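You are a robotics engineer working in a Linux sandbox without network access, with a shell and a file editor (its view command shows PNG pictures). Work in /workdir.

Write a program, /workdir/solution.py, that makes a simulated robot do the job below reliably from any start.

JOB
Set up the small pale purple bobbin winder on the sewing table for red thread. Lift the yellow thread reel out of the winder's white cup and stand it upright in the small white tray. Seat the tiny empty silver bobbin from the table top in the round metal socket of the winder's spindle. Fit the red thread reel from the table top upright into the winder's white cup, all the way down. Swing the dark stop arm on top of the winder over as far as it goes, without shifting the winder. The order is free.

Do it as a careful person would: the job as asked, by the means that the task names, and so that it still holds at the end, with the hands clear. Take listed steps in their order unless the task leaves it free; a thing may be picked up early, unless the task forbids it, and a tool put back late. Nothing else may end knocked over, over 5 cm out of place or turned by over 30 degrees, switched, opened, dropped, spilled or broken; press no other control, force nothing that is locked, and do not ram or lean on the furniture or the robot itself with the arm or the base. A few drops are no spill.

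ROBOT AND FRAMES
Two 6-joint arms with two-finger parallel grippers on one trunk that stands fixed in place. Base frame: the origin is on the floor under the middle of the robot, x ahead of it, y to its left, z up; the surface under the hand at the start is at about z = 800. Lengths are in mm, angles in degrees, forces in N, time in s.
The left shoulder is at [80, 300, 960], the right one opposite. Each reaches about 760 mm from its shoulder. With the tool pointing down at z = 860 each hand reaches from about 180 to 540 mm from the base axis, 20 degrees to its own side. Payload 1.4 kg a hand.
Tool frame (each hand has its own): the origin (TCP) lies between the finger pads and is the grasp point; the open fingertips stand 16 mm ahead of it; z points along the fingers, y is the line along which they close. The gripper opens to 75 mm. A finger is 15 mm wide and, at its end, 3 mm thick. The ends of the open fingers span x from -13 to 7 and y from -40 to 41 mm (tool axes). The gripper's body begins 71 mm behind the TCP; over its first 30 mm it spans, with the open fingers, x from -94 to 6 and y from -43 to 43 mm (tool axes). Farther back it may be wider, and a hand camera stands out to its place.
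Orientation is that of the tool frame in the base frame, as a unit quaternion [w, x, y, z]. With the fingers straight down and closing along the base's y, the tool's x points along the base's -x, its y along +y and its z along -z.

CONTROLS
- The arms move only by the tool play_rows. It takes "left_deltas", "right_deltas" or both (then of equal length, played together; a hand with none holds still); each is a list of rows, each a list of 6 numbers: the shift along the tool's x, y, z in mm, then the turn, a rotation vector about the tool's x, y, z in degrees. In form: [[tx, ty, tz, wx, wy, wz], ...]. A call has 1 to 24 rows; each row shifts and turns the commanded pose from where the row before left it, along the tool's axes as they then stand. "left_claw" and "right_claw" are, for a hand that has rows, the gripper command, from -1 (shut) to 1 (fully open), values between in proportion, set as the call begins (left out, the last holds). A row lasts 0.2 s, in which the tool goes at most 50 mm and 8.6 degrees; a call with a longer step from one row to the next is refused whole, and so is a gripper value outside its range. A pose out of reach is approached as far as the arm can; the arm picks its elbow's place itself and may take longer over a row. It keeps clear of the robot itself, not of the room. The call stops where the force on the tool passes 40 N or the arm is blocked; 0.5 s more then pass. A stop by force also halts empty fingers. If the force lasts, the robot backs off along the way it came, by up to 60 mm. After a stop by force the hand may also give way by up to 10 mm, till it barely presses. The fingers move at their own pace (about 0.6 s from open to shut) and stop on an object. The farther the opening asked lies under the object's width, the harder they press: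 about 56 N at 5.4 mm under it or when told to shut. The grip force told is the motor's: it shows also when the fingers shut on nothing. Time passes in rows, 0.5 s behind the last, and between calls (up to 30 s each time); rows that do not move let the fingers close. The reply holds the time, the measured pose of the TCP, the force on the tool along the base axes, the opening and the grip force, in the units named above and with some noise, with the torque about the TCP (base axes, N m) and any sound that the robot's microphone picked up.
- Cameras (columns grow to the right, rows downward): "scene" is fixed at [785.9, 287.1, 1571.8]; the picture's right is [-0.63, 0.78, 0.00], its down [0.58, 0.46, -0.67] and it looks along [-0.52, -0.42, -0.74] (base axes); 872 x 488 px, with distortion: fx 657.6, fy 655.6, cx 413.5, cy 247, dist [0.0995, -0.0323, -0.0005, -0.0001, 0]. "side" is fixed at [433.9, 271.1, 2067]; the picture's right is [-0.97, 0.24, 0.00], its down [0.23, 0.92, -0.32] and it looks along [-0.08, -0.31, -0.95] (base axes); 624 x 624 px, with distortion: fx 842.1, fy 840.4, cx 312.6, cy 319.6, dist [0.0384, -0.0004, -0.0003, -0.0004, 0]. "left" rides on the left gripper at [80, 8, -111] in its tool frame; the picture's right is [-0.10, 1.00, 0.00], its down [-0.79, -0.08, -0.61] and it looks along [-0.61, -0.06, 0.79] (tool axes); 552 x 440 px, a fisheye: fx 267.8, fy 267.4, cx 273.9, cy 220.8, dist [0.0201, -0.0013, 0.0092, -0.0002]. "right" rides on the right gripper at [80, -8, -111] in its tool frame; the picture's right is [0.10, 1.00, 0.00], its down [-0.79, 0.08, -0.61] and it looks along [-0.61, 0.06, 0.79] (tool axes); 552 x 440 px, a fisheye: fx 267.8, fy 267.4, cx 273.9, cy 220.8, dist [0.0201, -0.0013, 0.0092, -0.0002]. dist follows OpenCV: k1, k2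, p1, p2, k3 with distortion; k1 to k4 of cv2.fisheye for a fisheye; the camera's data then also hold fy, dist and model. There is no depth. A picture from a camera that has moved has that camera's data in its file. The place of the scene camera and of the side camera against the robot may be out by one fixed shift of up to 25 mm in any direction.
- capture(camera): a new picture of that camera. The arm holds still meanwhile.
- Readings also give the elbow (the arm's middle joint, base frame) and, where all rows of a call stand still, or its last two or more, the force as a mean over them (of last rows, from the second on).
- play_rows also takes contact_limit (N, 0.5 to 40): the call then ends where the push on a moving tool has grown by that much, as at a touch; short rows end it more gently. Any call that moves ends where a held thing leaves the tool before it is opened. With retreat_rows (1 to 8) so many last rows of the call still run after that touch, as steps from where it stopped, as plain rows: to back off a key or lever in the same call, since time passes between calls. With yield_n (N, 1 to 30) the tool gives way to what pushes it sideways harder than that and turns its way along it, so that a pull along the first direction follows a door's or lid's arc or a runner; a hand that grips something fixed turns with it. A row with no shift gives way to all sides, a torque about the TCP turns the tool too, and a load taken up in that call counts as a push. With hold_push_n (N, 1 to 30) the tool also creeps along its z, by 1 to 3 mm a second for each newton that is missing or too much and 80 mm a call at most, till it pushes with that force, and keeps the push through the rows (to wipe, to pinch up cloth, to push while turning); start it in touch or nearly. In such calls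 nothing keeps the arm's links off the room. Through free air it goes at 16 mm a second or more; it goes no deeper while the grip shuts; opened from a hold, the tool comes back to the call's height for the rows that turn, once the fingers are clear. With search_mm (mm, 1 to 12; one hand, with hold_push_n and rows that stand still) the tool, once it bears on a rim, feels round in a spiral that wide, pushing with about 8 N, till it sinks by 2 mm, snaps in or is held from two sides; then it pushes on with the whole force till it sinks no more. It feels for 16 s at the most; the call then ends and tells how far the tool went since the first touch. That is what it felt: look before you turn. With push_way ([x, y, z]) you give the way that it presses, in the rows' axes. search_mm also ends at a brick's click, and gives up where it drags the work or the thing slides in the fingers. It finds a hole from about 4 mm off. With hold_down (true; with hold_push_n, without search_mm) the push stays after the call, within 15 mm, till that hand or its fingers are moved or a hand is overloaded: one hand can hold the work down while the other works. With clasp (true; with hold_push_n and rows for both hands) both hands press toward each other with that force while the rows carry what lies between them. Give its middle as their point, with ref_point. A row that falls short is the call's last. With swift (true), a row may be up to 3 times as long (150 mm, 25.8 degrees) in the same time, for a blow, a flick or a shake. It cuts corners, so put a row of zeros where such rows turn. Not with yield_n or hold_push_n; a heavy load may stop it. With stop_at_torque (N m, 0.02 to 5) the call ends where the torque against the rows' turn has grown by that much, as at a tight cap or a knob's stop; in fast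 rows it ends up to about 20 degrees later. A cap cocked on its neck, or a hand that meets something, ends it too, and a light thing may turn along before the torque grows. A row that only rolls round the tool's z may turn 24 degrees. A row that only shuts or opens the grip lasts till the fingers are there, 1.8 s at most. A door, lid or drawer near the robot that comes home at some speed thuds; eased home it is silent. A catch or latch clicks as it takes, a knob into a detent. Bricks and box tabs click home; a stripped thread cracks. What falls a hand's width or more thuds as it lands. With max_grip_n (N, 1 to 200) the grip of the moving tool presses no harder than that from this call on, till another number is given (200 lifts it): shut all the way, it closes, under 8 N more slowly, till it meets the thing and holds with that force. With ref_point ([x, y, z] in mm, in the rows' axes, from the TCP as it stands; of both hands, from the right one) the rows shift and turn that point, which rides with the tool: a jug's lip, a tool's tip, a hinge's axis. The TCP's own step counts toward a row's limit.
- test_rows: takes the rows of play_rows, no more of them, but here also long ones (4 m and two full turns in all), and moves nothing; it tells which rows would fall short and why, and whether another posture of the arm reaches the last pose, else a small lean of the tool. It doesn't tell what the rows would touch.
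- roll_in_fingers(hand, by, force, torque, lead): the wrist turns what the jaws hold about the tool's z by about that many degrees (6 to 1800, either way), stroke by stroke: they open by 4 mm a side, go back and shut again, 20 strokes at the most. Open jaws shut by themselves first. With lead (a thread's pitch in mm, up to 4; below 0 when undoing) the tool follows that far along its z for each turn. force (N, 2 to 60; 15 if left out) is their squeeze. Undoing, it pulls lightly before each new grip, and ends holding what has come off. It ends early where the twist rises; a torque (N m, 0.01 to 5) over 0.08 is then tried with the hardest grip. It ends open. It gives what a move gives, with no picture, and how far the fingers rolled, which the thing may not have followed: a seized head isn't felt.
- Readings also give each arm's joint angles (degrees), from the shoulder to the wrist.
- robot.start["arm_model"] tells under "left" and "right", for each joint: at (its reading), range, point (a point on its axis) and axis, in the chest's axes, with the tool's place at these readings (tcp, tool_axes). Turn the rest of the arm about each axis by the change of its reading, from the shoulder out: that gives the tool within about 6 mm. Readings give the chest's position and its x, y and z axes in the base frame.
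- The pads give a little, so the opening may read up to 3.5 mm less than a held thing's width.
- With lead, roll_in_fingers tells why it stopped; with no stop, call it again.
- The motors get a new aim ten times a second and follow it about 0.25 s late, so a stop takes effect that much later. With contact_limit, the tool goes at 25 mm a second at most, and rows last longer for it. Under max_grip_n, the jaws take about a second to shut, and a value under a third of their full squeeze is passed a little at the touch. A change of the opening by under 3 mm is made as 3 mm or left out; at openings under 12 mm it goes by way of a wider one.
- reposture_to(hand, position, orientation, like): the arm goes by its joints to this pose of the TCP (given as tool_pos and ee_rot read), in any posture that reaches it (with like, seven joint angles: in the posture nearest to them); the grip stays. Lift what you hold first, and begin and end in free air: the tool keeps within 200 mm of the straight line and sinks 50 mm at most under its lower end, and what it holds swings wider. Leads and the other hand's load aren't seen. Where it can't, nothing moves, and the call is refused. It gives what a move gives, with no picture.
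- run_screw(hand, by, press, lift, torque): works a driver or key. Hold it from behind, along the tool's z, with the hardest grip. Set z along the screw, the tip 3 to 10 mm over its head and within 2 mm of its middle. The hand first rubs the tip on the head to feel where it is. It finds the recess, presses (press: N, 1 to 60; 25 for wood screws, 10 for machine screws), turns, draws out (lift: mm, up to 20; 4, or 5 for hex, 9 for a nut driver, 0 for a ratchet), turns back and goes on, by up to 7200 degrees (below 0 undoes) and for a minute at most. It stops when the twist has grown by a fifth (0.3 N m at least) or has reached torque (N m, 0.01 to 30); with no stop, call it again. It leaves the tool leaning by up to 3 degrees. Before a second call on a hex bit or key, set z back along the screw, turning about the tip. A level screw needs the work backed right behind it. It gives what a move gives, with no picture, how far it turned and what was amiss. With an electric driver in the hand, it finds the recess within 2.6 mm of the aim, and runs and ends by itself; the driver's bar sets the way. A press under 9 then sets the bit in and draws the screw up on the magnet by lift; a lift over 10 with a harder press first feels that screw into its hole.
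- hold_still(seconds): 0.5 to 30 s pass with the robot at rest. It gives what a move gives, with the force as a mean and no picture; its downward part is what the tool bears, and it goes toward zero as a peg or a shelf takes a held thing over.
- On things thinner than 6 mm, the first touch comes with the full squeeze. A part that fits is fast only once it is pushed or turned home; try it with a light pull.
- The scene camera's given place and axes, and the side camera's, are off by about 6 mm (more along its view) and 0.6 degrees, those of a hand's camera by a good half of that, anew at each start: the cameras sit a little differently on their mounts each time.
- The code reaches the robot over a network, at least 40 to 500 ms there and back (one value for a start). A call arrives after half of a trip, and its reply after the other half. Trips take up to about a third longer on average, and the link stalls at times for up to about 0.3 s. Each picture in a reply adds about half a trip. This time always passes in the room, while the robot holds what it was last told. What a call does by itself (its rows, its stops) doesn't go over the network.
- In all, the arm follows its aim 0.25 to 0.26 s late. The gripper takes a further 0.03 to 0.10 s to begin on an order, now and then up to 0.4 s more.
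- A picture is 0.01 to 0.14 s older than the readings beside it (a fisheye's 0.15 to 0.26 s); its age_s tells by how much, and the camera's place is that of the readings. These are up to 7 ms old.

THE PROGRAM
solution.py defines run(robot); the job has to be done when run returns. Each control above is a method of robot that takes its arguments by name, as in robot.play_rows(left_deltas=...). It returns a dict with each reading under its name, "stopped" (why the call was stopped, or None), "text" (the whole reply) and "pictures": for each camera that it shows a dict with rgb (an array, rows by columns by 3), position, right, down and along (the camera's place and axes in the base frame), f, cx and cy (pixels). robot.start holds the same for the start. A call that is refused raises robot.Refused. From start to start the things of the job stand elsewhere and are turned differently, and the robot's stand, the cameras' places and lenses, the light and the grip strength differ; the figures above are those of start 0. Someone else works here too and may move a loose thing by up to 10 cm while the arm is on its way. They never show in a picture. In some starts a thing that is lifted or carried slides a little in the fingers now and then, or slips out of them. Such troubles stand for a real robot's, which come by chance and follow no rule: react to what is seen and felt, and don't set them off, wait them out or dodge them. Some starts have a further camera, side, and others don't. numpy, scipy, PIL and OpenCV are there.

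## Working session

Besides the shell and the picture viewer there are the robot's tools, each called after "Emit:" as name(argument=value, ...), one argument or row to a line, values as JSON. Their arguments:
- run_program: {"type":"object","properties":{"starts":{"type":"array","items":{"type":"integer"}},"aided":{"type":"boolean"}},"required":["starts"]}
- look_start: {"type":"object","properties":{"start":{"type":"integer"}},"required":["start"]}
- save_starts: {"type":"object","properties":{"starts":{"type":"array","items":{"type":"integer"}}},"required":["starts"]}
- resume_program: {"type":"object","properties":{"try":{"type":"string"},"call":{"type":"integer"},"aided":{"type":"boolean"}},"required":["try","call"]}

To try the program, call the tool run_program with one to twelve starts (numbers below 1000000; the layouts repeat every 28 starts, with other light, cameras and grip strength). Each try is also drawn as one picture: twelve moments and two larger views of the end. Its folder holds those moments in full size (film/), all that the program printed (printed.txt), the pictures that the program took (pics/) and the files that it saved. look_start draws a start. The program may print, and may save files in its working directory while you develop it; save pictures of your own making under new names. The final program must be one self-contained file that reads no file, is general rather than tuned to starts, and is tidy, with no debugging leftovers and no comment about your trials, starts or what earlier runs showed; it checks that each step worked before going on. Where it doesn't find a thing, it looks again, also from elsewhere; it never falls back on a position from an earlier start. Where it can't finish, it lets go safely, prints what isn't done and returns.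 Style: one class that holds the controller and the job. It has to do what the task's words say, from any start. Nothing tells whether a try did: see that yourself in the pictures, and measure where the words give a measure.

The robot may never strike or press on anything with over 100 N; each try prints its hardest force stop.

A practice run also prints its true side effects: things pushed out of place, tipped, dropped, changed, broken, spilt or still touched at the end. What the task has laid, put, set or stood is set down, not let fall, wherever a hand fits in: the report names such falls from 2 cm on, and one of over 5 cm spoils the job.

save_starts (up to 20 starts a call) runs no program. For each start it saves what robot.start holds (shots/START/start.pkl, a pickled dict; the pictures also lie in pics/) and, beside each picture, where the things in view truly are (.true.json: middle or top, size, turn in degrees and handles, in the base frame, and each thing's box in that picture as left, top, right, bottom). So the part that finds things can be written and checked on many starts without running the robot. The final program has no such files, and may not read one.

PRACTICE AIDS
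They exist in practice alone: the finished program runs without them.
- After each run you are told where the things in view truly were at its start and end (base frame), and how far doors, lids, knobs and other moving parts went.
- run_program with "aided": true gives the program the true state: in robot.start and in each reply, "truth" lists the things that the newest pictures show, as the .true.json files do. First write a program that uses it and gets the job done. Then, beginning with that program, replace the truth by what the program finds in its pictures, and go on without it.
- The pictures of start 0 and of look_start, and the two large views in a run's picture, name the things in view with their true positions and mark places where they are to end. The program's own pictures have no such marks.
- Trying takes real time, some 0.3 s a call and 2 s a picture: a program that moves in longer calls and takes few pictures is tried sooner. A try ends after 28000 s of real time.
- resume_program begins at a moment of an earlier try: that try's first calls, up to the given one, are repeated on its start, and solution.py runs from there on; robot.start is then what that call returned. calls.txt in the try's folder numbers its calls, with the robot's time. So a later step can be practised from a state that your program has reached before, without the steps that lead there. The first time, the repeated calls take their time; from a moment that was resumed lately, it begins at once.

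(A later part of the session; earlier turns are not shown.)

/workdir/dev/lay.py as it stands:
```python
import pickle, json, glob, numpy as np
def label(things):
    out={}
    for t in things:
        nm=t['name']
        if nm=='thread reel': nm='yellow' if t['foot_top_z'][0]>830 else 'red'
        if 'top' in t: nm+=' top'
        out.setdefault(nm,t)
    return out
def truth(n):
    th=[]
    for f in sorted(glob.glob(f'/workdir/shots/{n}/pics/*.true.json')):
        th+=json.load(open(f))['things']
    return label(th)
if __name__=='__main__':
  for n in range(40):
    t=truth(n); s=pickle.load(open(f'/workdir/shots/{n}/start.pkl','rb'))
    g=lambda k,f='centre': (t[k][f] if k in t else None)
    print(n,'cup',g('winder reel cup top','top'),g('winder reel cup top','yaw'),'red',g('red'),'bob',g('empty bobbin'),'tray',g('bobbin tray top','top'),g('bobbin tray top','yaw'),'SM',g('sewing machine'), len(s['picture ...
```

```bash
cd /workdir/dev; cat > p1_helpers.py <<'E'
"""Sets up the bobbin winder for red thread.

The motors' readings are only roughly true, so every thing is measured with a hand camera, by
fitting its outline to the edges in the picture, and the hand is steered by what is seen.
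Lengths are in mm, angles in degrees; a pose is a 4 x 4 matrix in the base frame.
"""
import itertools

import cv2
import numpy as np
from scipy.optimize import least_squares
from scipy.spatial.transform import Rotation

# The winder's frame lies on the table under its middle, with its display facing -x.
BODY_MIDDLE, BODY_HALF, BODY_ROUND = np.array([0, 0, 29.0]), np.array([55.3, 90, 25.5]), 13.0
SOCKET, SOCKET_RIM, SOCKET_RADIUS = np.array([10, -20, 58.0]), 63.7, 11.8
CUP, CUP_RIM, CUP_RADIUS = np.array([10, 55, 55.0]), 69.0, 17.9
PIVOT = np.array([28, -63, 66.5])
LEVER_MIDDLE, LEVER_HALF, LEVER_ROUND = np.array([-28, 0, 0.0]), np.array([29.8, 4.85, 10.5]), 3.0
# The frames of the loose things lie in the middle of their undersides, z up.
REEL_RADIUS, REEL_HEIGHT, THREAD_SPAN = 13.3, 56.0, (3.5, 52.0)
BOBBIN_RADIUS, BOBBIN_HEIGHT, FLANGE, HUB_RADIUS = 10.2, 11.5, 1.2, 5.0
TRAY_HALF, TRAY_HEIGHT, TRAY_FLOOR = np.array([35.0, 65.0]), 14.0, 3.0

# The point between the fingers' lowest corners, in the tool frame.
TIP = np.array([4.0, 0, 16.0])
# Sections of a finger: distance behind its end, thickness, width.
FINGER = np.array([[0, 2.8, 13.5], [27.2, 7.75, 30.6], [60, 21.6, 51.3], [84, 31.7, 66.4]])
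JOINTS = [0, 1, 3, 4, 5, 6]

# Pictures are balanced so that the table has this colour. A tint weighs the colour channels so
# that the inner side of an edge comes out higher than the outer; ANY takes every edge.
WOOD = np.array([130.0, 97.0, 60.0])
PALE, DARK, ANY = (0, 0, 1), (-0.33, -0.34, -0.33), (0, 0, 0)
THREAD_TINT = {"red": (1, -1.7, 0), "yellow": (0, 1, -2.4)}
UP = np.array([0, 0, 1.0])


# ---------------------------------------------------------------- poses

def unit(v):
    return v / (np.linalg.norm(v, axis=-1, keepdims=True) + 1e-12)


def turn(degrees):
    """The rotation matrix of a rotation vector."""
    return cv2.Rodrigues(np.radians(np.asarray(degrees, float)))[0]


def turn_of(matrix):
    return np.degrees(Rotation.from_matrix(matrix).as_rotvec())


def pose(point=(0, 0, 0), axes=np.eye(3)):
    result = np.eye(4)
    result[:3, :3], result[:3, 3] = axes, point
    return result


def standing(point, yaw=0.0):
    return pose(point, turn(UP * yaw))


def apply(frame, points):
    return np.asarray(points, float) @ frame[:3, :3].T + frame[:3, 3]


def inverse(frame):
    return pose(-frame[:3, :3].T @ frame[:3, 3], frame[:3, :3].T)


def nudged(frame, step):
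    """The pose shifted by step[:3] and turned about its origin by step[3:], in base axes."""
    return pose(frame[:3, 3] + step[:3], turn(step[3:]) @ frame[:3, :3])


def shifted(frame, shift):
    return pose(frame[:3, 3] + shift, frame[:3, :3])


def step_between(start, end):
    return np.r_[end[:3, 3] - start[:3, 3], turn_of(end[:3, :3] @ start[:3, :3].T)]


def lean_of(frame):
    return np.degrees(np.arccos(np.clip(frame[2, 2], -1, 1)))


def bearing(v):
    return np.degrees(np.arctan2(v[1], v[0]))


def level(heading):
    return np.array([np.cos(np.radians(heading)), np.sin(np.radians(heading)), 0])


def hand_pose(tip, heading, tilt):
    """The tool with its tip at a point, jaws level, fingers tilted from plumb toward a heading."""
    axes = turn(UP * heading) @ turn([0, 180 - tilt, 0])
    return pose(np.asarray(tip) - axes @ TIP, axes)


# ---------------------------------------------------------------- cameras

def project(view, points):
    """Pixels of points of the base frame in a fisheye view."""
    local = apply(inverse(view["eye"]), points)
    off_axis = np.hypot(local[..., 0], local[..., 1]) + 1e-9
    angle = np.minimum(np.arctan2(off_axis, local[..., 2]), 1.7)
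    scale = angle * np.polyval(view["lens"], angle ** 2) / off_axis
    return local[..., :2] * scale[..., None] * view["focal"] + view["centre"]


def on_plane(view, pixels, height):
    """Where the rays through the pixels meet a level plane."""
    flat = (np.asarray(pixels, float) - view["centre"]) / view["focal"]
    radius = np.linalg.norm(flat, axis=-1, keepdims=True)
    angle = radius
    for _ in range(8):
        angle = radius / np.polyval(view["lens"], angle ** 2)
    rays = np.concatenate([unit(flat) * np.sin(angle), np.cos(angle)], -1) @ view["eye"][:3, :3].T
    eye = view["eye"][:3, 3]
    return eye + rays * (height - eye[2]) / np.minimum(rays[..., 2:], -1e-3)


def sample(image, pixels, outside=0, method=cv2.INTER_CUBIC):
    """The image's values at a two-dimensional array of pixels."""
    return cv2.remap(image, pixels.astype(np.float32), None, method, borderValue=outside)


def covered(view, solids, margin=3):
    """The view with the pictures of convex solids, given as point clouds, marked as hidden."""
    mask = np.zeros_like(view["hidden"])
    for points in solids:
        pixels = np.clip(project(view, points), -2000, 2000)
        cv2.fillConvexPoly(mask, cv2.convexHull(np.round(pixels).astype(np.int32)), 1)
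    mask = cv2.dilate(mask, cv2.getStructuringElement(cv2.MORPH_ELLIPSE, (2 * margin + 1,) * 2))
    return {**view, "hidden": view["hidden"] | mask}


def is_open(view, pixels):
    return sample(view["hidden"], pixels, 1, cv2.INTER_NEAREST) == 0


# ---------------------------------------------------------------- solids

def box_points(low, high, count=5):
    axes = [np.linspace(a, b, count) for a, b in zip(low, high)]
    return np.array(list(itertools.product(*axes)))


def ring(radius, height, angles):
    return np.c_[radius * np.cos(angles), radius * np.sin(angles), np.full(len(angles), height)]


def drum_points(radius, low, high):
    angles = np.radians(np.arange(0, 360, 20))
    return np.vstack([ring(radius, z, angles) for z in (low, (low + high) / 2, high)])


def gripper_solids(width):
    """The gripper as convex point clouds in the tool frame."""
    solids = [box_points((-94, -46, -101), (6, 46, -68)), box_points((-90, -40, -200), (-5, 40, -101))]
    for side, (a, b) in itertools.product((-1, 1), zip(FINGER, FINGER[1:])):
        solids.append(np.array([
            [TIP[0] - far * broad, side * (width / 2 + outer * thick), TIP[2] - back]
            for back, thick, broad in np.linspace(a, b, 6) for far in (0, 0.5, 1) for outer in (0, 1)]))
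    return solids


# ---------------------------------------------------------------- outlines
# An outline is a function of the eye's place in the thing's frame. It gives one row for each edge
# point in sight: the point, the edge's direction, the outward direction and the tint.

def edges(points, along, outward, tint):
    return np.hstack([np.broadcast_to(part, np.shape(points)) for part in (points, along, outward, tint)])


def line_edges(a, b, outward, tint, count):
    a, b = np.array(a, float), np.array(b, float)
    return edges(np.linspace(a, b, count + 2)[1:-1], unit(b - a), outward, tint)


def circle_edges(radius, height, angles, tint, middle=(0, 0), outward=None):
    radial = ring(1, 0, angles)
    return edges(radial * radius + [*middle, height], np.cross(UP, radial),
                 radial if outward is None else outward, tint)


def rounded_box_edges(eye, middle, half, radius, tint, spacing):
    eye, core = eye - middle, half - radius
    points, normals = [], []
    for k, side_i, side_j, way in itertools.product(range(3), (-1, 1), (-1, 1), (-1, 1)):
        i, j = (k + 1) % 3, (k + 2) % 3
        to_eye = np.array([eye[i] - side_i * core[i], eye[j] - side_j * core[j]])
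        angle = np.arctan2(to_eye[1], to_eye[0]) + way * np.arccos(min(1, radius / np.hypot(*to_eye)))
        if np.cos(angle) * side_i >= 0 and np.sin(angle) * side_j >= 0:
            count = max(2, int(2 * core[k] / spacing))
            row, normal = np.zeros((2, count, 3))
            row[:, k] = np.linspace(-core[k], core[k], count)
            row[:, [i, j]] = side_i * core[i], side_j * core[j]
            normal[:, [i, j]] = np.cos(angle), np.sin(angle)
            points.append(row)
            normals.append(normal)
    normals = np.vstack(normals)
    points = np.vstack(points) + radius * normals
    return edges(points + middle, unit(np.cross(normals, points - eye)), normals, tint)


def winder_outline(eye):
    """The body, the mouths of socket and cup, the display and the frame of the switch."""
    facing = np.radians(bearing(eye - CUP))
    parts = [rounded_box_edges(eye, BODY_MIDDLE, BODY_HALF, BODY_ROUND, PALE, 4.0),
             circle_edges(SOCKET_RADIUS, SOCKET_RIM, np.radians(np.arange(0, 360, 20)), DARK, SOCKET[:2]),
             circle_edges(CUP_RADIUS, CUP_RIM, facing + np.linspace(-1.2, 1.2, 12), (0, 0, -1), CUP[:2])]
    if eye[0] < -BODY_HALF[0] - 20:
        x, (left, right), (low, high) = -55.6, (-12.5, 42.5), (19.0, 38.8)
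        parts += [line_edges((x, left, low), (x, right, low), -UP, DARK, 14),
                  line_edges((x, left, high), (x, right, high), UP, DARK, 14),
                  line_edges((x, left, low), (x, left, high), (0, -1, 0), DARK, 8),
                  line_edges((x, right, low), (x, right, high), (0, 1, 0), DARK, 8),
                  line_edges((-55.1, -64.1, 42), (-55.1, -45, 42), UP, DARK, 6),
                  line_edges((-55.1, -64.1, 20), (-55.1, -64.1, 42), (0, -1, 0), DARK, 6)]
    return np.vstack(parts)


def lever_outline(eye):
    return rounded_box_edges(eye, LEVER_MIDDLE, LEVER_HALF, LEVER_ROUND, DARK, 2.0)


def tray_outline(eye):
    parts = []
    for axis, side in itertools.product((0, 1), (-1, 1)):
        outward, along = np.eye(3)[axis] * side, np.eye(3)[1 - axis] * (TRAY_HALF[1 - axis] - 10)
        middle = outward * TRAY_HALF[axis] + UP * (1.5 if eye @ outward > TRAY_HALF[axis] else TRAY_HEIGHT - 0.5)
        parts.append(line_edges(middle - along, middle + along, outward, PALE, int(TRAY_HALF[1 - axis] / 3)))
    return np.vstack(parts)


def reel_outline(eye, colour):
    """The thread's sides and ends, and the far rim of the white cap that is in sight."""
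    facing, tint = np.radians(bearing(eye)), THREAD_TINT[colour]
    graze = np.arccos(min(1, REEL_RADIUS / np.hypot(*eye[:2])))
    near = facing + np.linspace(-0.8, 0.8, 11) * graze
    parts = [circle_edges(REEL_RADIUS, z, near, tint, outward=way * UP) for z, way in zip(THREAD_SPAN, (-1, 1))]
    for outward in ring(1, 0, facing + np.array([-graze, graze])):
        parts.append(line_edges(*(outward * REEL_RADIUS + UP * z for z in THREAD_SPAN), outward, tint, 16))
    if not -5 < eye[2] < REEL_HEIGHT + 5:
        far = facing + np.pi + np.linspace(-1.4, 1.4, 13)
        parts.append(circle_edges(REEL_RADIUS - 0.3, REEL_HEIGHT * (eye[2] > 0), far, PALE))
    return np.vstack(parts)


def bobbin_outline(eye):
    """The flanges' faces that look toward the eye, less what the near flange and the hub hide."""
    angles = np.radians(bearing(eye) + np.arange(0, 360, 10))
    near, far = (BOBBIN_HEIGHT, FLANGE) if eye[2] > BOBBIN_HEIGHT / 2 else (0, BOBBIN_HEIGHT - FLANGE)
    rim = circle_edges(BOBBIN_RADIUS, far, angles, ANY)
    sight = eye - rim[:, :3]
    passing = rim[:, :2] + sight[:, :2] * np.clip((near - far) / (sight[:, 2:] + 1e-9), 0, 1)
    way = unit(sight[:, :2])
    ahead = -(rim[:, :2] * way).sum(1, keepdims=True)
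    behind_hub = (ahead[:, 0] > 0) & (np.linalg.norm(rim[:, :2] + way * ahead, axis=1) < HUB_RADIUS + 0.5)
    in_sight = (np.linalg.norm(passing, axis=1) > BOBBIN_RADIUS + 2) & ~behind_hub
    return np.vstack([circle_edges(BOBBIN_RADIUS, near, angles, ANY), rim[in_sight]])


def finger_outline(width):
    parts = []
    for side in (-1, 1):
        across = np.array([0, side, 0.0])
        inner = [TIP + across * width / 2 - UP * back for back in FINGER[:, 0]]
        outer = [point + across * thick for point, thick in zip(inner, FINGER[:, 1])]
        far = [point - [broad, 0, 0] for point, broad in zip(inner, FINGER[:, 2])]
        parts += [line_edges(inner[0] + across, outer[0] - across, UP, DARK, 4),
                  line_edges(outer[0], outer[1], across, DARK, 10),
                  line_edges(outer[1], (outer[1] + 3 * outer[2]) / 4, across, DARK, 10),
                  line_edges(far[0], (far[1] + 2 * far[2]) / 3, -across, DARK, 16)]
    return np.vstack(parts)


# ---------------------------------------------------------------- fitting outlines to pictures

def lay_out(view, outline, frame):
    """The outline's unhidden rows at a pose, with their pixels and outward normals in the picture."""
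    rows = outline(apply(inverse(frame), view["eye"][:3, 3]))
    pixels, along, outward = project(view, apply(frame, rows[:, :3] + 0.02 * np.stack(
        [0 * rows[:, :3], rows[:, 3:6], rows[:, 6:9]])))
    normals = unit(along - pixels)[:, ::-1] * [1, -1]
    normals *= np.sign(((outward - pixels) * normals).sum(1, keepdims=True))
    keep = is_open(view, pixels[None])[0]
    return rows[keep], pixels[keep], normals[keep]


def contrast(inner, outer, tints):
    """The step across an edge, and its size against the light there."""
    change = inner - outer
    step = np.where(tints.any(-1), (change * tints).sum(-1), np.linalg.norm(change, axis=-1) / 1.7)
    return step, step / (0.04 + (inner + outer).mean(-1))


def trace(view, outline, frame, reach):
    """Seeks each edge point across its edge: the points, the pixels found, the normals, the hits."""
    rows, pixels, normals = lay_out(view, outline, frame)
    if not len(rows):
        return rows[:, :3], pixels, normals, np.zeros(0, bool)
    offsets = np.arange(-reach - 1.5, reach + 1.6, 0.5)
    profile = sample(view["light"], pixels[:, None] + offsets[:, None] * normals[:, None])
    step, strength = contrast(profile[:, :-4], profile[:, 4:], rows[:, None, 9:])
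    peaks = (step[:, 1:-1] >= step[:, :-2]) & (step[:, 1:-1] >= step[:, 2:]) & (strength[:, 1:-1] > 0.08)
    merit = peaks * np.minimum(strength[:, 1:-1], 0.5) * (1 - 0.5 * np.abs(offsets[3:-3]) / reach)
    best, index = merit.argmax(1) + 1, np.arange(len(rows))
    a, b, c = (step[index, best + k] for k in (-1, 0, 1))
    offset = offsets[best + 2] + 0.25 * np.clip((c - a) / np.maximum(2 * b - a - c, 1e-9), -1, 1)
    return rows[:, :3], pixels + normals * offset[:, None], normals, merit.max(1) > 0


def fit_outline(view, outline, start, spread, reaches=(5, 3, 2, 1.5), expected=None):
    """The pose that lays the outline on the picture's edges, within a spread of the expected one.

    Also gives the share of the unhidden edge points that then lie on an edge, and their number.
    """
    frame, expected = start, start if expected is None else expected
    prior = 0.5 / np.asarray(spread, float)
    for reach in reaches:
        points, found, normals, hit = trace(view, outline, frame, reach)
        if hit.sum() < 8:
            return start, 0.0, 0
        for _ in range(3):
            tried = [frame] + [nudged(frame, 0.01 * axis) for axis in np.eye(6)]
            miss = ((project(view, np.stack([apply(f, points) for f in tried])) - found) * normals).sum(-1)
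            slope = (miss[1:] - miss[0]) / 0.01
            weight = hit / (1 + (miss[0] / (0.25 * reach)) ** 2)
            frame = nudged(frame, -np.linalg.solve(
                (slope * weight) @ slope.T + np.diag(prior ** 2),
                (slope * weight) @ miss[0] + prior ** 2 * step_between(expected, frame)))
    on_edge = hit & (np.abs(miss[0]) < 0.8)
    return frame, on_edge.mean(), int(on_edge.sum())


def scan_outline(view, outline, frame, shifts):
    """The pose, among shifted ones, at which the outline meets the most contrast."""
    rows, _, normals = lay_out({**view, "hidden": 0 * view["hidden"]}, outline, frame)
    if not len(rows):
        return frame
    pixels = project(view, apply(frame, rows[:, :3]) + shifts[:, None])
    inner, outer = (sample(view["light"], pixels + way * normals, method=cv2.INTER_LINEAR) for way in (-1, 1))
    merit = np.clip(contrast(inner, outer, rows[:, 9:])[1], 0, 0.3)
    return shifted(frame, shifts[np.where(is_open(view, pixels), merit, 0.06).mean(1).argmax()])


def grid(*spans):
    """Shifts that fill a box; each span is (direction, how far either way, spacing)."""
    runs = [np.arange(-far, far + 1e-6, spacing)[:, None] * way for way, far, spacing in spans]
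    return np.array([sum(parts) for parts in itertools.product(*runs)])


# ---------------------------------------------------------------- kinematics

def forward(arm, angles):
    """The tool's pose at these joint angles, and its change for one degree of each joint."""
    frame, points, axes = np.eye(4), [], []
    for point, axis, angle in zip(arm["points"], arm["axes"], angles - arm["rest"]):
        points.append(apply(frame, point))
        axes.append(frame[:3, :3] @ axis)
        swing = turn(axis * angle)
        frame = frame @ pose(point - swing @ point, swing)
    tool = frame @ arm["tool"]
    return tool, np.vstack([np.radians(np.cross(axes, tool[:3, 3] - points)).T, np.transpose(axes)])


def solve_joints(arm, target, angles):
    """The joint angles for a tool pose, or None where it is out of reach."""
    weight = np.array([1, 1, 1, 3, 3, 3.0])
    for _ in range(30):
        tool, slope = forward(arm, angles)
        miss, slope = step_between(tool, target) * weight, slope * weight[:, None]
        if np.linalg.norm(miss) < 0.01:
            return angles
        change = np.linalg.solve(slope.T @ slope + 0.003 * np.eye(6), slope.T @ miss)
        angles = np.clip(angles + change * min(1, 20 / np.abs(change).max()), *arm["limits"])
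    return None
E
cat > t1.py <<'E'
import pickle,sys
exec(open('/workdir/dev/p1_helpers.py').read())
from lay import label
np.set_printoptions(precision=2,suppress=True,linewidth=200)
A=pickle.load(open('A3.pkl','rb'))
def mk(c,eye,gain):
    rgb=c['rgb']*gain
    return dict(eye=eye,lens=np.r_[c['dist'][::-1],1],focal=np.array([c['f'],c['fy']]),centre=np.array([c['cx'],c['cy']]),rgb=rgb.astype(np.float32),light=((rgb/255)**1.8).astype(np.float32),hidden=np.zeros(rgb.shape[:2],np.uint8))
ims=[]
for v in A:
    if v['i'] not in (1,2,3,10): continue
    c=v['c']; V=mk(c,pose(v['p'],v['R']),np.ones(3))
    r=v['l']['last']; q=r['right_ee_rot']; T=pose(r['right_tool_pos']-v['O'],Rotation.from_quat(q[1:]+q[:1]).as_matrix()); M=inverse(T)@pose(v['p0'],v['R0'])
    V0={**V,'eye':M}; o=lambda e:finger_outline(75)
    F=scan_outline(V0,o,np.eye(4),grid((np.eye(3)[0],8,1),(np.eye(3)[1],8,1),(UP,8,2)))
    F,s,n=fit_outline(V0,o,F,(5,5,5,.4,.4,.4),expected=np.eye(4)); M2=inverse(F)@M
    T2=V['eye']@inverse(M2)
    V=covered(V,[apply(T2,p) for p in gripper_solids(75)])
    W,s2,n2=fit_outline(V,winder_outline,np.eye(4),(10,10,10,3,3,3))
    print(v['run'],v['i'],step_between(M,M2),round(s,2),'W',step_between(np.eye(4),W),round(s2,2),n2)
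    if v['i']==2 and v['run']!='005_start8':
        a=c['rgb'].copy(); a[V['hidden']>0,0]+=60; ims.append(a[...,::-1])
cv2.imwrite('m.png',np.hstack(ims))
E
python3 t1.py
```

```text
005_start0 1 [ 1.22 -1.89 -5.02 -0.01 -0.   -0.23] 0.89 W [-0.49 -0.08  0.31  0.03  0.06  0.12] 0.9 167
005_start0 2 [ 1.66 -2.13 -5.21 -0.08 -0.11 -0.33] 0.92 W [-0.55 -0.14  0.51  0.06  0.08  0.04] 0.92 188
005_start0 3 [ 1.5  -2.24 -5.24 -0.06 -0.05 -0.21] 0.88 W [-0.36  0.01  0.34 -0.11  0.02 -0.08] 0.92 199
005_start0 10 [ 1.85 -1.88 -4.9  -0.13 -0.06 -0.23] 0.99 W [-0.09  0.03  0.08  0.18 -0.18  0.04] 0.89 158
005_start5 1 [ 1.65  1.27 -1.96 -0.03 -0.21 -0.3 ] 0.89 W [-0.53 -0.21  0.47 -0.07  0.11  0.07] 0.9 178
005_start5 2 [ 1.43  1.51 -2.56  0.03 -0.07 -0.25] 0.89 W [-0.36 -0.08  0.43  0.06  0.    0.08] 0.9 194
005_start5 3 [ 2.14  1.6  -2.26  0.03 -0.24 -0.26] 0.96 W [-0.36 -0.04  0.29 -0.13  0.08 -0.06] 0.94 203
005_start5 10 [ 1.27  1.3  -1.87 -0.11 -0.1  -0.26] 0.96 W [-0.15 -0.04  0.15  0.06 -0.13 -0.01] 0.88 149
005_start8 1 [ 3.71  0.71 -4.75 -0.21  0.04 -0.16] 0.96 W [-0.25 -0.04  0.18 -0.11 -0.06 -0.01] 0.88 172
005_start8 2 [ 4.19  0.71 -5.03 -0.06 -0.04 -0.04] 0.95 W [-0.22  0.01  0.04 -0.12  0.12 -0.06] 0.92 192
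005_start8 3 [ 4.3   1.02 -5.3  -0.02  0.05 -0.05] 0.88 W [-0.29 -0.12  0.18 -0.08  0.11 -0.04] 0.93 200
005_start8 10 [ 3.68  1.33 -4.67 -0.13 -0.03  0.15] 0.95 W [-0.02  0.04 -0.01  0.11 -0.14  0.02] 0.89 162
```

View /workdir/dev/m.png

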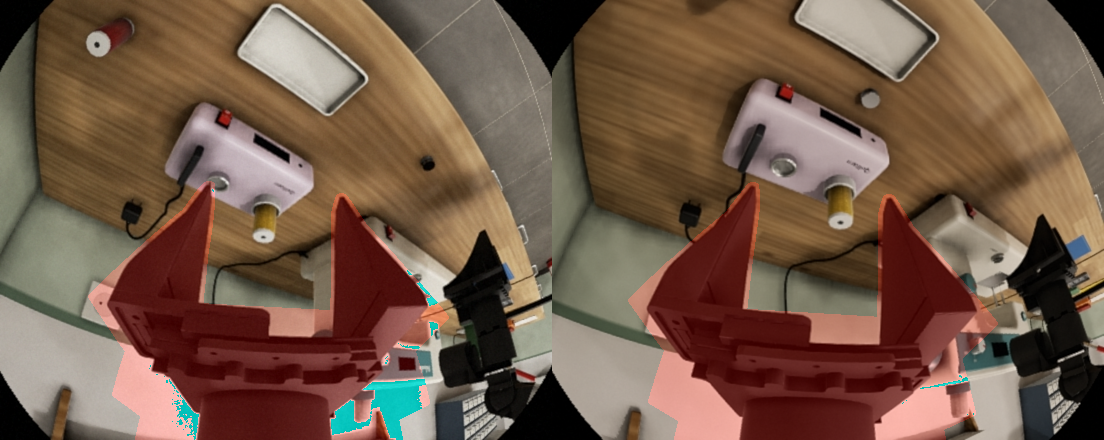

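```bash
cd /workdir; ls; ls dev runs; cat dev/p1_helpers.py
```

```text
dev
pics
runs
shots
solution.py
start0
dev:
A.pkl
A2.pkl
A2l.pkl
A3.pkl
G.json
G_gamma.json
G_lin.json
a1.py
a2.py
base.py
f1.py
f2.py
f3.py
kin.py
lay.py
m.png
mont.py
p1_helpers.py
t1.py
vis.py
w1.py
w2.py
w2l.py
w3.py
w3l.py
w4.py

runs:
003_start0
004_start0
005_start0
005_start5
005_start8
006_start0
"""Sets up the bobbin winder for red thread.

The motors' readings are only roughly true, so every thing is measured with a hand camera, by
fitting its outline to the edges in the picture, and the hand is steered by what is seen.
Lengths are in mm, angles in degrees; a pose is a 4 x 4 matrix in the base frame.
"""
import itertools

import cv2
import numpy as np
from scipy.optimize import least_squares
from scipy.spatial.transform import Rotation

# The winder's frame lies on the table under its middle, with its display facing -x.
BODY_MIDDLE, BODY_HALF, BODY_ROUND = np.array([0, 0, 29.0]), np.array([55.3, 90, 25.5]), 13.0
SOCKET, SOCKET_RIM, SOCKET_RADIUS = np.array([10, -20, 58.0]), 63.7, 11.8
CUP, CUP_RIM, CUP_RADIUS = np.array([10, 55, 55.0]), 69.0, 17.9
PIVOT = np.array([28, -63, 66.5])
LEVER_MIDDLE, LEVER_HALF, LEVER_ROUND = np.array([-28, 0, 0.0]), np.array([29.8, 4.85, 10.5]), 3.0
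# The frames of the loose things lie in the middle of their undersides, z up.
REEL_RADIUS, REEL_HEIGHT, THREAD_SPAN = 13.3, 56.0, (3.5, 52.0)
BOBBIN_RADIUS, BOBBIN_HEIGHT, FLANGE, HUB_RADIUS = 10.2, 11.5, 1.2, 5.0
TRAY_HALF, TRAY_HEIGHT, TRAY_FLOOR = np.array([35.0, 65.0]), 14.0, 3.0

# The point between the fingers' lowest corners, in the tool frame.
TIP = np.array([4.0, 0, 16.0])
# Sections of a finger: distance behind its end, thickness, width.
FINGER = np.array([[0, 2.8, 13.5], [27.2, 7.75, 30.6], [60, 21.6, 51.3], [84, 31.7, 66.4]])
JOINTS = [0, 1, 3, 4, 5, 6]

# Pictures are balanced so that the table has this colour. A tint weighs the colour channels so
# that the inner side of an edge comes out higher than the outer; ANY takes every edge.
WOOD = np.array([130.0, 97.0, 60.0])
PALE, DARK, ANY = (0, 0, 1), (-0.33, -0.34, -0.33), (0, 0, 0)
THREAD_TINT = {"red": (1, -1.7, 0), "yellow": (0, 1, -2.4)}
UP = np.array([0, 0, 1.0])


# ---------------------------------------------------------------- poses

def unit(v):
    return v / (np.linalg.norm(v, axis=-1, keepdims=True) + 1e-12)


def turn(degrees):
    """The rotation matrix of a rotation vector."""
    return cv2.Rodrigues(np.radians(np.asarray(degrees, float)))[0]


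def turn_of(matrix):
    return np.degrees(Rotation.from_matrix(matrix).as_rotvec())


def pose(point=(0, 0, 0), axes=np.eye(3)):
    result = np.eye(4)
    result[:3, :3], result[:3, 3] = axes, point
    return result


def standing(point, yaw=0.0):
    return pose(point, turn(UP * yaw))


def apply(frame, points):
    return np.asarray(points, float) @ frame[:3, :3].T + frame[:3, 3]


def inverse(frame):
    return pose(-frame[:3, :3].T @ frame[:3, 3], frame[:3, :3].T)


def nudged(frame, step):
    """The pose shifted by step[:3] and turned about its origin by step[3:], in base axes."""
    return pose(frame[:3, 3] + step[:3], turn(step[3:]) @ frame[:3, :3])


def shifted(frame, shift):
    return pose(frame[:3, 3] + shift, frame[:3, :3])


def step_between(start, end):
    return np.r_[end[:3, 3] - start[:3, 3], turn_of(end[:3, :3] @ start[:3, :3].T)]


def lean_of(frame):
    return np.degrees(np.arccos(np.clip(frame[2, 2], -1, 1)))


def bearing(v):
    return np.degrees(np.arctan2(v[1], v[0]))


def level(heading):
    return np.array([np.cos(np.radians(heading)), np.sin(np.radians(heading)), 0])


def hand_pose(tip, heading, tilt):
    """The tool with its tip at a point, jaws level, fingers tilted from plumb toward a heading."""
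    axes = turn(UP * heading) @ turn([0, 180 - tilt, 0])
    return pose(np.asarray(tip) - axes @ TIP, axes)


# ---------------------------------------------------------------- cameras

def project(view, points):
    """Pixels of points of the base frame in a fisheye view."""
    local = apply(inverse(view["eye"]), points)
    off_axis = np.hypot(local[..., 0], local[..., 1]) + 1e-9
    angle = np.minimum(np.arctan2(off_axis, local[..., 2]), 1.7)
    scale = angle * np.polyval(view["lens"], angle ** 2) / off_axis
    return local[..., :2] * scale[..., None] * view["focal"] + view["centre"]


def on_plane(view, pixels, height):
    """Where the rays through the pixels meet a level plane."""
    flat = (np.asarray(pixels, float) - view["centre"]) / view["focal"]
    radius = np.linalg.norm(flat, axis=-1, keepdims=True)
    angle = radius
    for _ in range(8):
        angle = radius / np.polyval(view["lens"], angle ** 2)
    rays = np.concatenate([unit(flat) * np.sin(angle), np.cos(angle)], -1) @ view["eye"][:3, :3].T
    eye = view["eye"][:3, 3]
    return eye + rays * (height - eye[2]) / np.minimum(rays[..., 2:], -1e-3)


def sample(image, pixels, outside=0, method=cv2.INTER_CUBIC):
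    """The image's values at a two-dimensional array of pixels."""
    return cv2.remap(image, pixels.astype(np.float32), None, method, borderValue=outside)


def covered(view, solids, margin=3):
    """The view with the pictures of convex solids, given as point clouds, marked as hidden."""
    mask = np.zeros_like(view["hidden"])
    for points in solids:
        pixels = np.clip(project(view, points), -2000, 2000)
        cv2.fillConvexPoly(mask, cv2.convexHull(np.round(pixels).astype(np.int32)), 1)
    mask = cv2.dilate(mask, cv2.getStructuringElement(cv2.MORPH_ELLIPSE, (2 * margin + 1,) * 2))
    return {**view, "hidden": view["hidden"] | mask}


def is_open(view, pixels):
    return sample(view["hidden"], pixels, 1, cv2.INTER_NEAREST) == 0


# ---------------------------------------------------------------- solids

def box_points(low, high, count=5):
    axes = [np.linspace(a, b, count) for a, b in zip(low, high)]
    return np.array(list(itertools.product(*axes)))


def ring(radius, height, angles):
    return np.c_[radius * np.cos(angles), radius * np.sin(angles), np.full(len(angles), height)]


def drum_points(radius, low, high):
    angles = np.radians(np.arange(0, 360, 20))
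    return np.vstack([ring(radius, z, angles) for z in (low, (low + high) / 2, high)])


def gripper_solids(width):
    """The gripper as convex point clouds in the tool frame."""
    solids = [box_points((-94, -46, -101), (6, 46, -68)), box_points((-90, -40, -200), (-5, 40, -101))]
    for side, (a, b) in itertools.product((-1, 1), zip(FINGER, FINGER[1:])):
        solids.append(np.array([
            [TIP[0] - far * broad, side * (width / 2 + outer * thick), TIP[2] - back]
            for back, thick, broad in np.linspace(a, b, 6) for far in (0, 0.5, 1) for outer in (0, 1)]))
    return solids


# ---------------------------------------------------------------- outlines
# An outline is a function of the eye's place in the thing's frame. It gives one row for each edge
# point in sight: the point, the edge's direction, the outward direction and the tint.

def edges(points, along, outward, tint):
    return np.hstack([np.broadcast_to(part, np.shape(points)) for part in (points, along, outward, tint)])


def line_edges(a, b, outward, tint, count):
    a, b = np.array(a, float), np.array(b, float)
    return edges(np.linspace(a, b, count + 2)[1:-1], unit(b - a), outward, tint)


def circle_edges(radius, height, angles, tint, middle=(0, 0), outward=None):
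    radial = ring(1, 0, angles)
    return edges(radial * radius + [*middle, height], np.cross(UP, radial),
                 radial if outward is None else outward, tint)


def rounded_box_edges(eye, middle, half, radius, tint, spacing):
    eye, core = eye - middle, half - radius
    points, normals = [], []
    for k, side_i, side_j, way in itertools.product(range(3), (-1, 1), (-1, 1), (-1, 1)):
        i, j = (k + 1) % 3, (k + 2) % 3
        to_eye = np.array([eye[i] - side_i * core[i], eye[j] - side_j * core[j]])
        angle = np.arctan2(to_eye[1], to_eye[0]) + way * np.arccos(min(1, radius / np.hypot(*to_eye)))
        if np.cos(angle) * side_i >= 0 and np.sin(angle) * side_j >= 0:
            count = max(2, int(2 * core[k] / spacing))
            row, normal = np.zeros((2, count, 3))
            row[:, k] = np.linspace(-core[k], core[k], count)
            row[:, [i, j]] = side_i * core[i], side_j * core[j]
            normal[:, [i, j]] = np.cos(angle), np.sin(angle)
            points.append(row)
            normals.append(normal)
    normals = np.vstack(normals)
    points = np.vstack(points) + radius * normals
    return edges(points + middle, unit(np.cross(normals, points - eye)), normals, tint)


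def winder_outline(eye):
    """The body, the mouths of socket and cup, the display and the frame of the switch."""
    facing = np.radians(bearing(eye - CUP))
    parts = [rounded_box_edges(eye, BODY_MIDDLE, BODY_HALF, BODY_ROUND, PALE, 4.0),
             circle_edges(SOCKET_RADIUS, SOCKET_RIM, np.radians(np.arange(0, 360, 20)), DARK, SOCKET[:2]),
             circle_edges(CUP_RADIUS, CUP_RIM, facing + np.linspace(-1.2, 1.2, 12), (0, 0, -1), CUP[:2])]
    if eye[0] < -BODY_HALF[0] - 20:
        x, (left, right), (low, high) = -55.6, (-12.5, 42.5), (19.0, 38.8)
        parts += [line_edges((x, left, low), (x, right, low), -UP, DARK, 14),
                  line_edges((x, left, high), (x, right, high), UP, DARK, 14),
                  line_edges((x, left, low), (x, left, high), (0, -1, 0), DARK, 8),
                  line_edges((x, right, low), (x, right, high), (0, 1, 0), DARK, 8),
                  line_edges((-55.1, -64.1, 42), (-55.1, -45, 42), UP, DARK, 6),
                  line_edges((-55.1, -64.1, 20), (-55.1, -64.1, 42), (0, -1, 0), DARK, 6)]
    return np.vstack(parts)


def lever_outline(eye):
    return rounded_box_edges(eye, LEVER_MIDDLE, LEVER_HALF, LEVER_ROUND, DARK, 2.0)


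def tray_outline(eye):
    parts = []
    for axis, side in itertools.product((0, 1), (-1, 1)):
        outward, along = np.eye(3)[axis] * side, np.eye(3)[1 - axis] * (TRAY_HALF[1 - axis] - 10)
        middle = outward * TRAY_HALF[axis] + UP * (1.5 if eye @ outward > TRAY_HALF[axis] else TRAY_HEIGHT - 0.5)
        parts.append(line_edges(middle - along, middle + along, outward, PALE, int(TRAY_HALF[1 - axis] / 3)))
    return np.vstack(parts)


def reel_outline(eye, colour):
    """The thread's sides and ends, and the far rim of the white cap that is in sight."""
    facing, tint = np.radians(bearing(eye)), THREAD_TINT[colour]
    graze = np.arccos(min(1, REEL_RADIUS / np.hypot(*eye[:2])))
    near = facing + np.linspace(-0.8, 0.8, 11) * graze
    parts = [circle_edges(REEL_RADIUS, z, near, tint, outward=way * UP) for z, way in zip(THREAD_SPAN, (-1, 1))]
    for outward in ring(1, 0, facing + np.array([-graze, graze])):
        parts.append(line_edges(*(outward * REEL_RADIUS + UP * z for z in THREAD_SPAN), outward, tint, 16))
    if not -5 < eye[2] < REEL_HEIGHT + 5:
        far = facing + np.pi + np.linspace(-1.4, 1.4, 13)
        parts.append(circle_edges(REEL_RADIUS - 0.3, REEL_HEIGHT * (eye[2] > 0), far, PALE))
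    return np.vstack(parts)


def bobbin_outline(eye):
    """The flanges' faces that look toward the eye, less what the near flange and the hub hide."""
    angles = np.radians(bearing(eye) + np.arange(0, 360, 10))
    near, far = (BOBBIN_HEIGHT, FLANGE) if eye[2] > BOBBIN_HEIGHT / 2 else (0, BOBBIN_HEIGHT - FLANGE)
    rim = circle_edges(BOBBIN_RADIUS, far, angles, ANY)
    sight = eye - rim[:, :3]
    passing = rim[:, :2] + sight[:, :2] * np.clip((near - far) / (sight[:, 2:] + 1e-9), 0, 1)
    way = unit(sight[:, :2])
    ahead = -(rim[:, :2] * way).sum(1, keepdims=True)
    behind_hub = (ahead[:, 0] > 0) & (np.linalg.norm(rim[:, :2] + way * ahead, axis=1) < HUB_RADIUS + 0.5)
    in_sight = (np.linalg.norm(passing, axis=1) > BOBBIN_RADIUS + 2) & ~behind_hub
    return np.vstack([circle_edges(BOBBIN_RADIUS, near, angles, ANY), rim[in_sight]])


def finger_outline(width):
    parts = []
    for side in (-1, 1):
        across = np.array([0, side, 0.0])
        inner = [TIP + across * width / 2 - UP * back for back in FINGER[:, 0]]
        outer = [point + across * thick for point, thick in zip(inner, FINGER[:, 1])]
        far = [point - [broad, 0, 0] for point, broad in zip(inner, FINGER[:, 2])]
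        parts += [line_edges(inner[0] + across, outer[0] - across, UP, DARK, 4),
                  line_edges(outer[0], outer[1], across, DARK, 10),
                  line_edges(outer[1], (outer[1] + 3 * outer[2]) / 4, across, DARK, 10),
                  line_edges(far[0], (far[1] + 2 * far[2]) / 3, -across, DARK, 16)]
    return np.vstack(parts)


# ---------------------------------------------------------------- fitting outlines to pictures

def lay_out(view, outline, frame):
    """The outline's unhidden rows at a pose, with their pixels and outward normals in the picture."""
    rows = outline(apply(inverse(frame), view["eye"][:3, 3]))
    pixels, along, outward = project(view, apply(frame, rows[:, :3] + 0.02 * np.stack(
        [0 * rows[:, :3], rows[:, 3:6], rows[:, 6:9]])))
    normals = unit(along - pixels)[:, ::-1] * [1, -1]
    normals *= np.sign(((outward - pixels) * normals).sum(1, keepdims=True))
    keep = is_open(view, pixels[None])[0]
    return rows[keep], pixels[keep], normals[keep]


def contrast(inner, outer, tints):
    """The step across an edge, and its size against the light there."""
    change = inner - outer
    step = np.where(tints.any(-1), (change * tints).sum(-1), np.linalg.norm(change, axis=-1) / 1.7)
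    return step, step / (0.04 + (inner + outer).mean(-1))


def trace(view, outline, frame, reach):
    """Seeks each edge point across its edge: the points, the pixels found, the normals, the hits."""
    rows, pixels, normals = lay_out(view, outline, frame)
    if not len(rows):
        return rows[:, :3], pixels, normals, np.zeros(0, bool)
    offsets = np.arange(-reach - 1.5, reach + 1.6, 0.5)
    profile = sample(view["light"], pixels[:, None] + offsets[:, None] * normals[:, None])
    step, strength = contrast(profile[:, :-4], profile[:, 4:], rows[:, None, 9:])
    peaks = (step[:, 1:-1] >= step[:, :-2]) & (step[:, 1:-1] >= step[:, 2:]) & (strength[:, 1:-1] > 0.08)
    merit = peaks * np.minimum(strength[:, 1:-1], 0.5) * (1 - 0.5 * np.abs(offsets[3:-3]) / reach)
    best, index = merit.argmax(1) + 1, np.arange(len(rows))
    a, b, c = (step[index, best + k] for k in (-1, 0, 1))
    offset = offsets[best + 2] + 0.25 * np.clip((c - a) / np.maximum(2 * b - a - c, 1e-9), -1, 1)
    return rows[:, :3], pixels + normals * offset[:, None], normals, merit.max(1) > 0


def fit_outline(view, outline, start, spread, reaches=(5, 3, 2, 1.5), expected=None):
    """The pose that lays the outline on the picture's edges, within a spread of the expected one.

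    Also gives the share of the unhidden edge points that then lie on an edge, and their number.
    """
    frame, expected = start, start if expected is None else expected
    prior = 0.5 / np.asarray(spread, float)
    for reach in reaches:
        points, found, normals, hit = trace(view, outline, frame, reach)
        if hit.sum() < 8:
            return start, 0.0, 0
        for _ in range(3):
            tried = [frame] + [nudged(frame, 0.01 * axis) for axis in np.eye(6)]
            miss = ((project(view, np.stack([apply(f, points) for f in tried])) - found) * normals).sum(-1)
            slope = (miss[1:] - miss[0]) / 0.01
            weight = hit / (1 + (miss[0] / (0.25 * reach)) ** 2)
            frame = nudged(frame, -np.linalg.solve(
                (slope * weight) @ slope.T + np.diag(prior ** 2),
                (slope * weight) @ miss[0] + prior ** 2 * step_between(expected, frame)))
    on_edge = hit & (np.abs(miss[0]) < 0.8)
    return frame, on_edge.mean(), int(on_edge.sum())


def scan_outline(view, outline, frame, shifts):
    """The pose, among shifted ones, at which the outline meets the most contrast."""
    rows, _, normals = lay_out({**view, "hidden": 0 * view["hidden"]}, outline, frame)
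    if not len(rows):
        return frame
    pixels = project(view, apply(frame, rows[:, :3]) + shifts[:, None])
    inner, outer = (sample(view["light"], pixels + way * normals, method=cv2.INTER_LINEAR) for way in (-1, 1))
    merit = np.clip(contrast(inner, outer, rows[:, 9:])[1], 0, 0.3)
    return shifted(frame, shifts[np.where(is_open(view, pixels), merit, 0.06).mean(1).argmax()])


def grid(*spans):
    """Shifts that fill a box; each span is (direction, how far either way, spacing)."""
    runs = [np.arange(-far, far + 1e-6, spacing)[:, None] * way for way, far, spacing in spans]
    return np.array([sum(parts) for parts in itertools.product(*runs)])


# ---------------------------------------------------------------- kinematics

def forward(arm, angles):
    """The tool's pose at these joint angles, and its change for one degree of each joint."""
    frame, points, axes = np.eye(4), [], []
    for point, axis, angle in zip(arm["points"], arm["axes"], angles - arm["rest"]):
        points.append(apply(frame, point))
        axes.append(frame[:3, :3] @ axis)
        swing = turn(axis * angle)
        frame = frame @ pose(point - swing @ point, swing)
    tool = frame @ arm["tool"]
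    return tool, np.vstack([np.radians(np.cross(axes, tool[:3, 3] - points)).T, np.transpose(axes)])


def solve_joints(arm, target, angles):
    """The joint angles for a tool pose, or None where it is out of reach."""
    weight = np.array([1, 1, 1, 3, 3, 3.0])
    for _ in range(30):
        tool, slope = forward(arm, angles)
        miss, slope = step_between(tool, target) * weight, slope * weight[:, None]
        if np.linalg.norm(miss) < 0.01:
            return angles
        change = np.linalg.solve(slope.T @ slope + 0.003 * np.eye(6), slope.T @ miss)
        angles = np.clip(angles + change * min(1, 20 / np.abs(change).max()), *arm["limits"])
    return None
```

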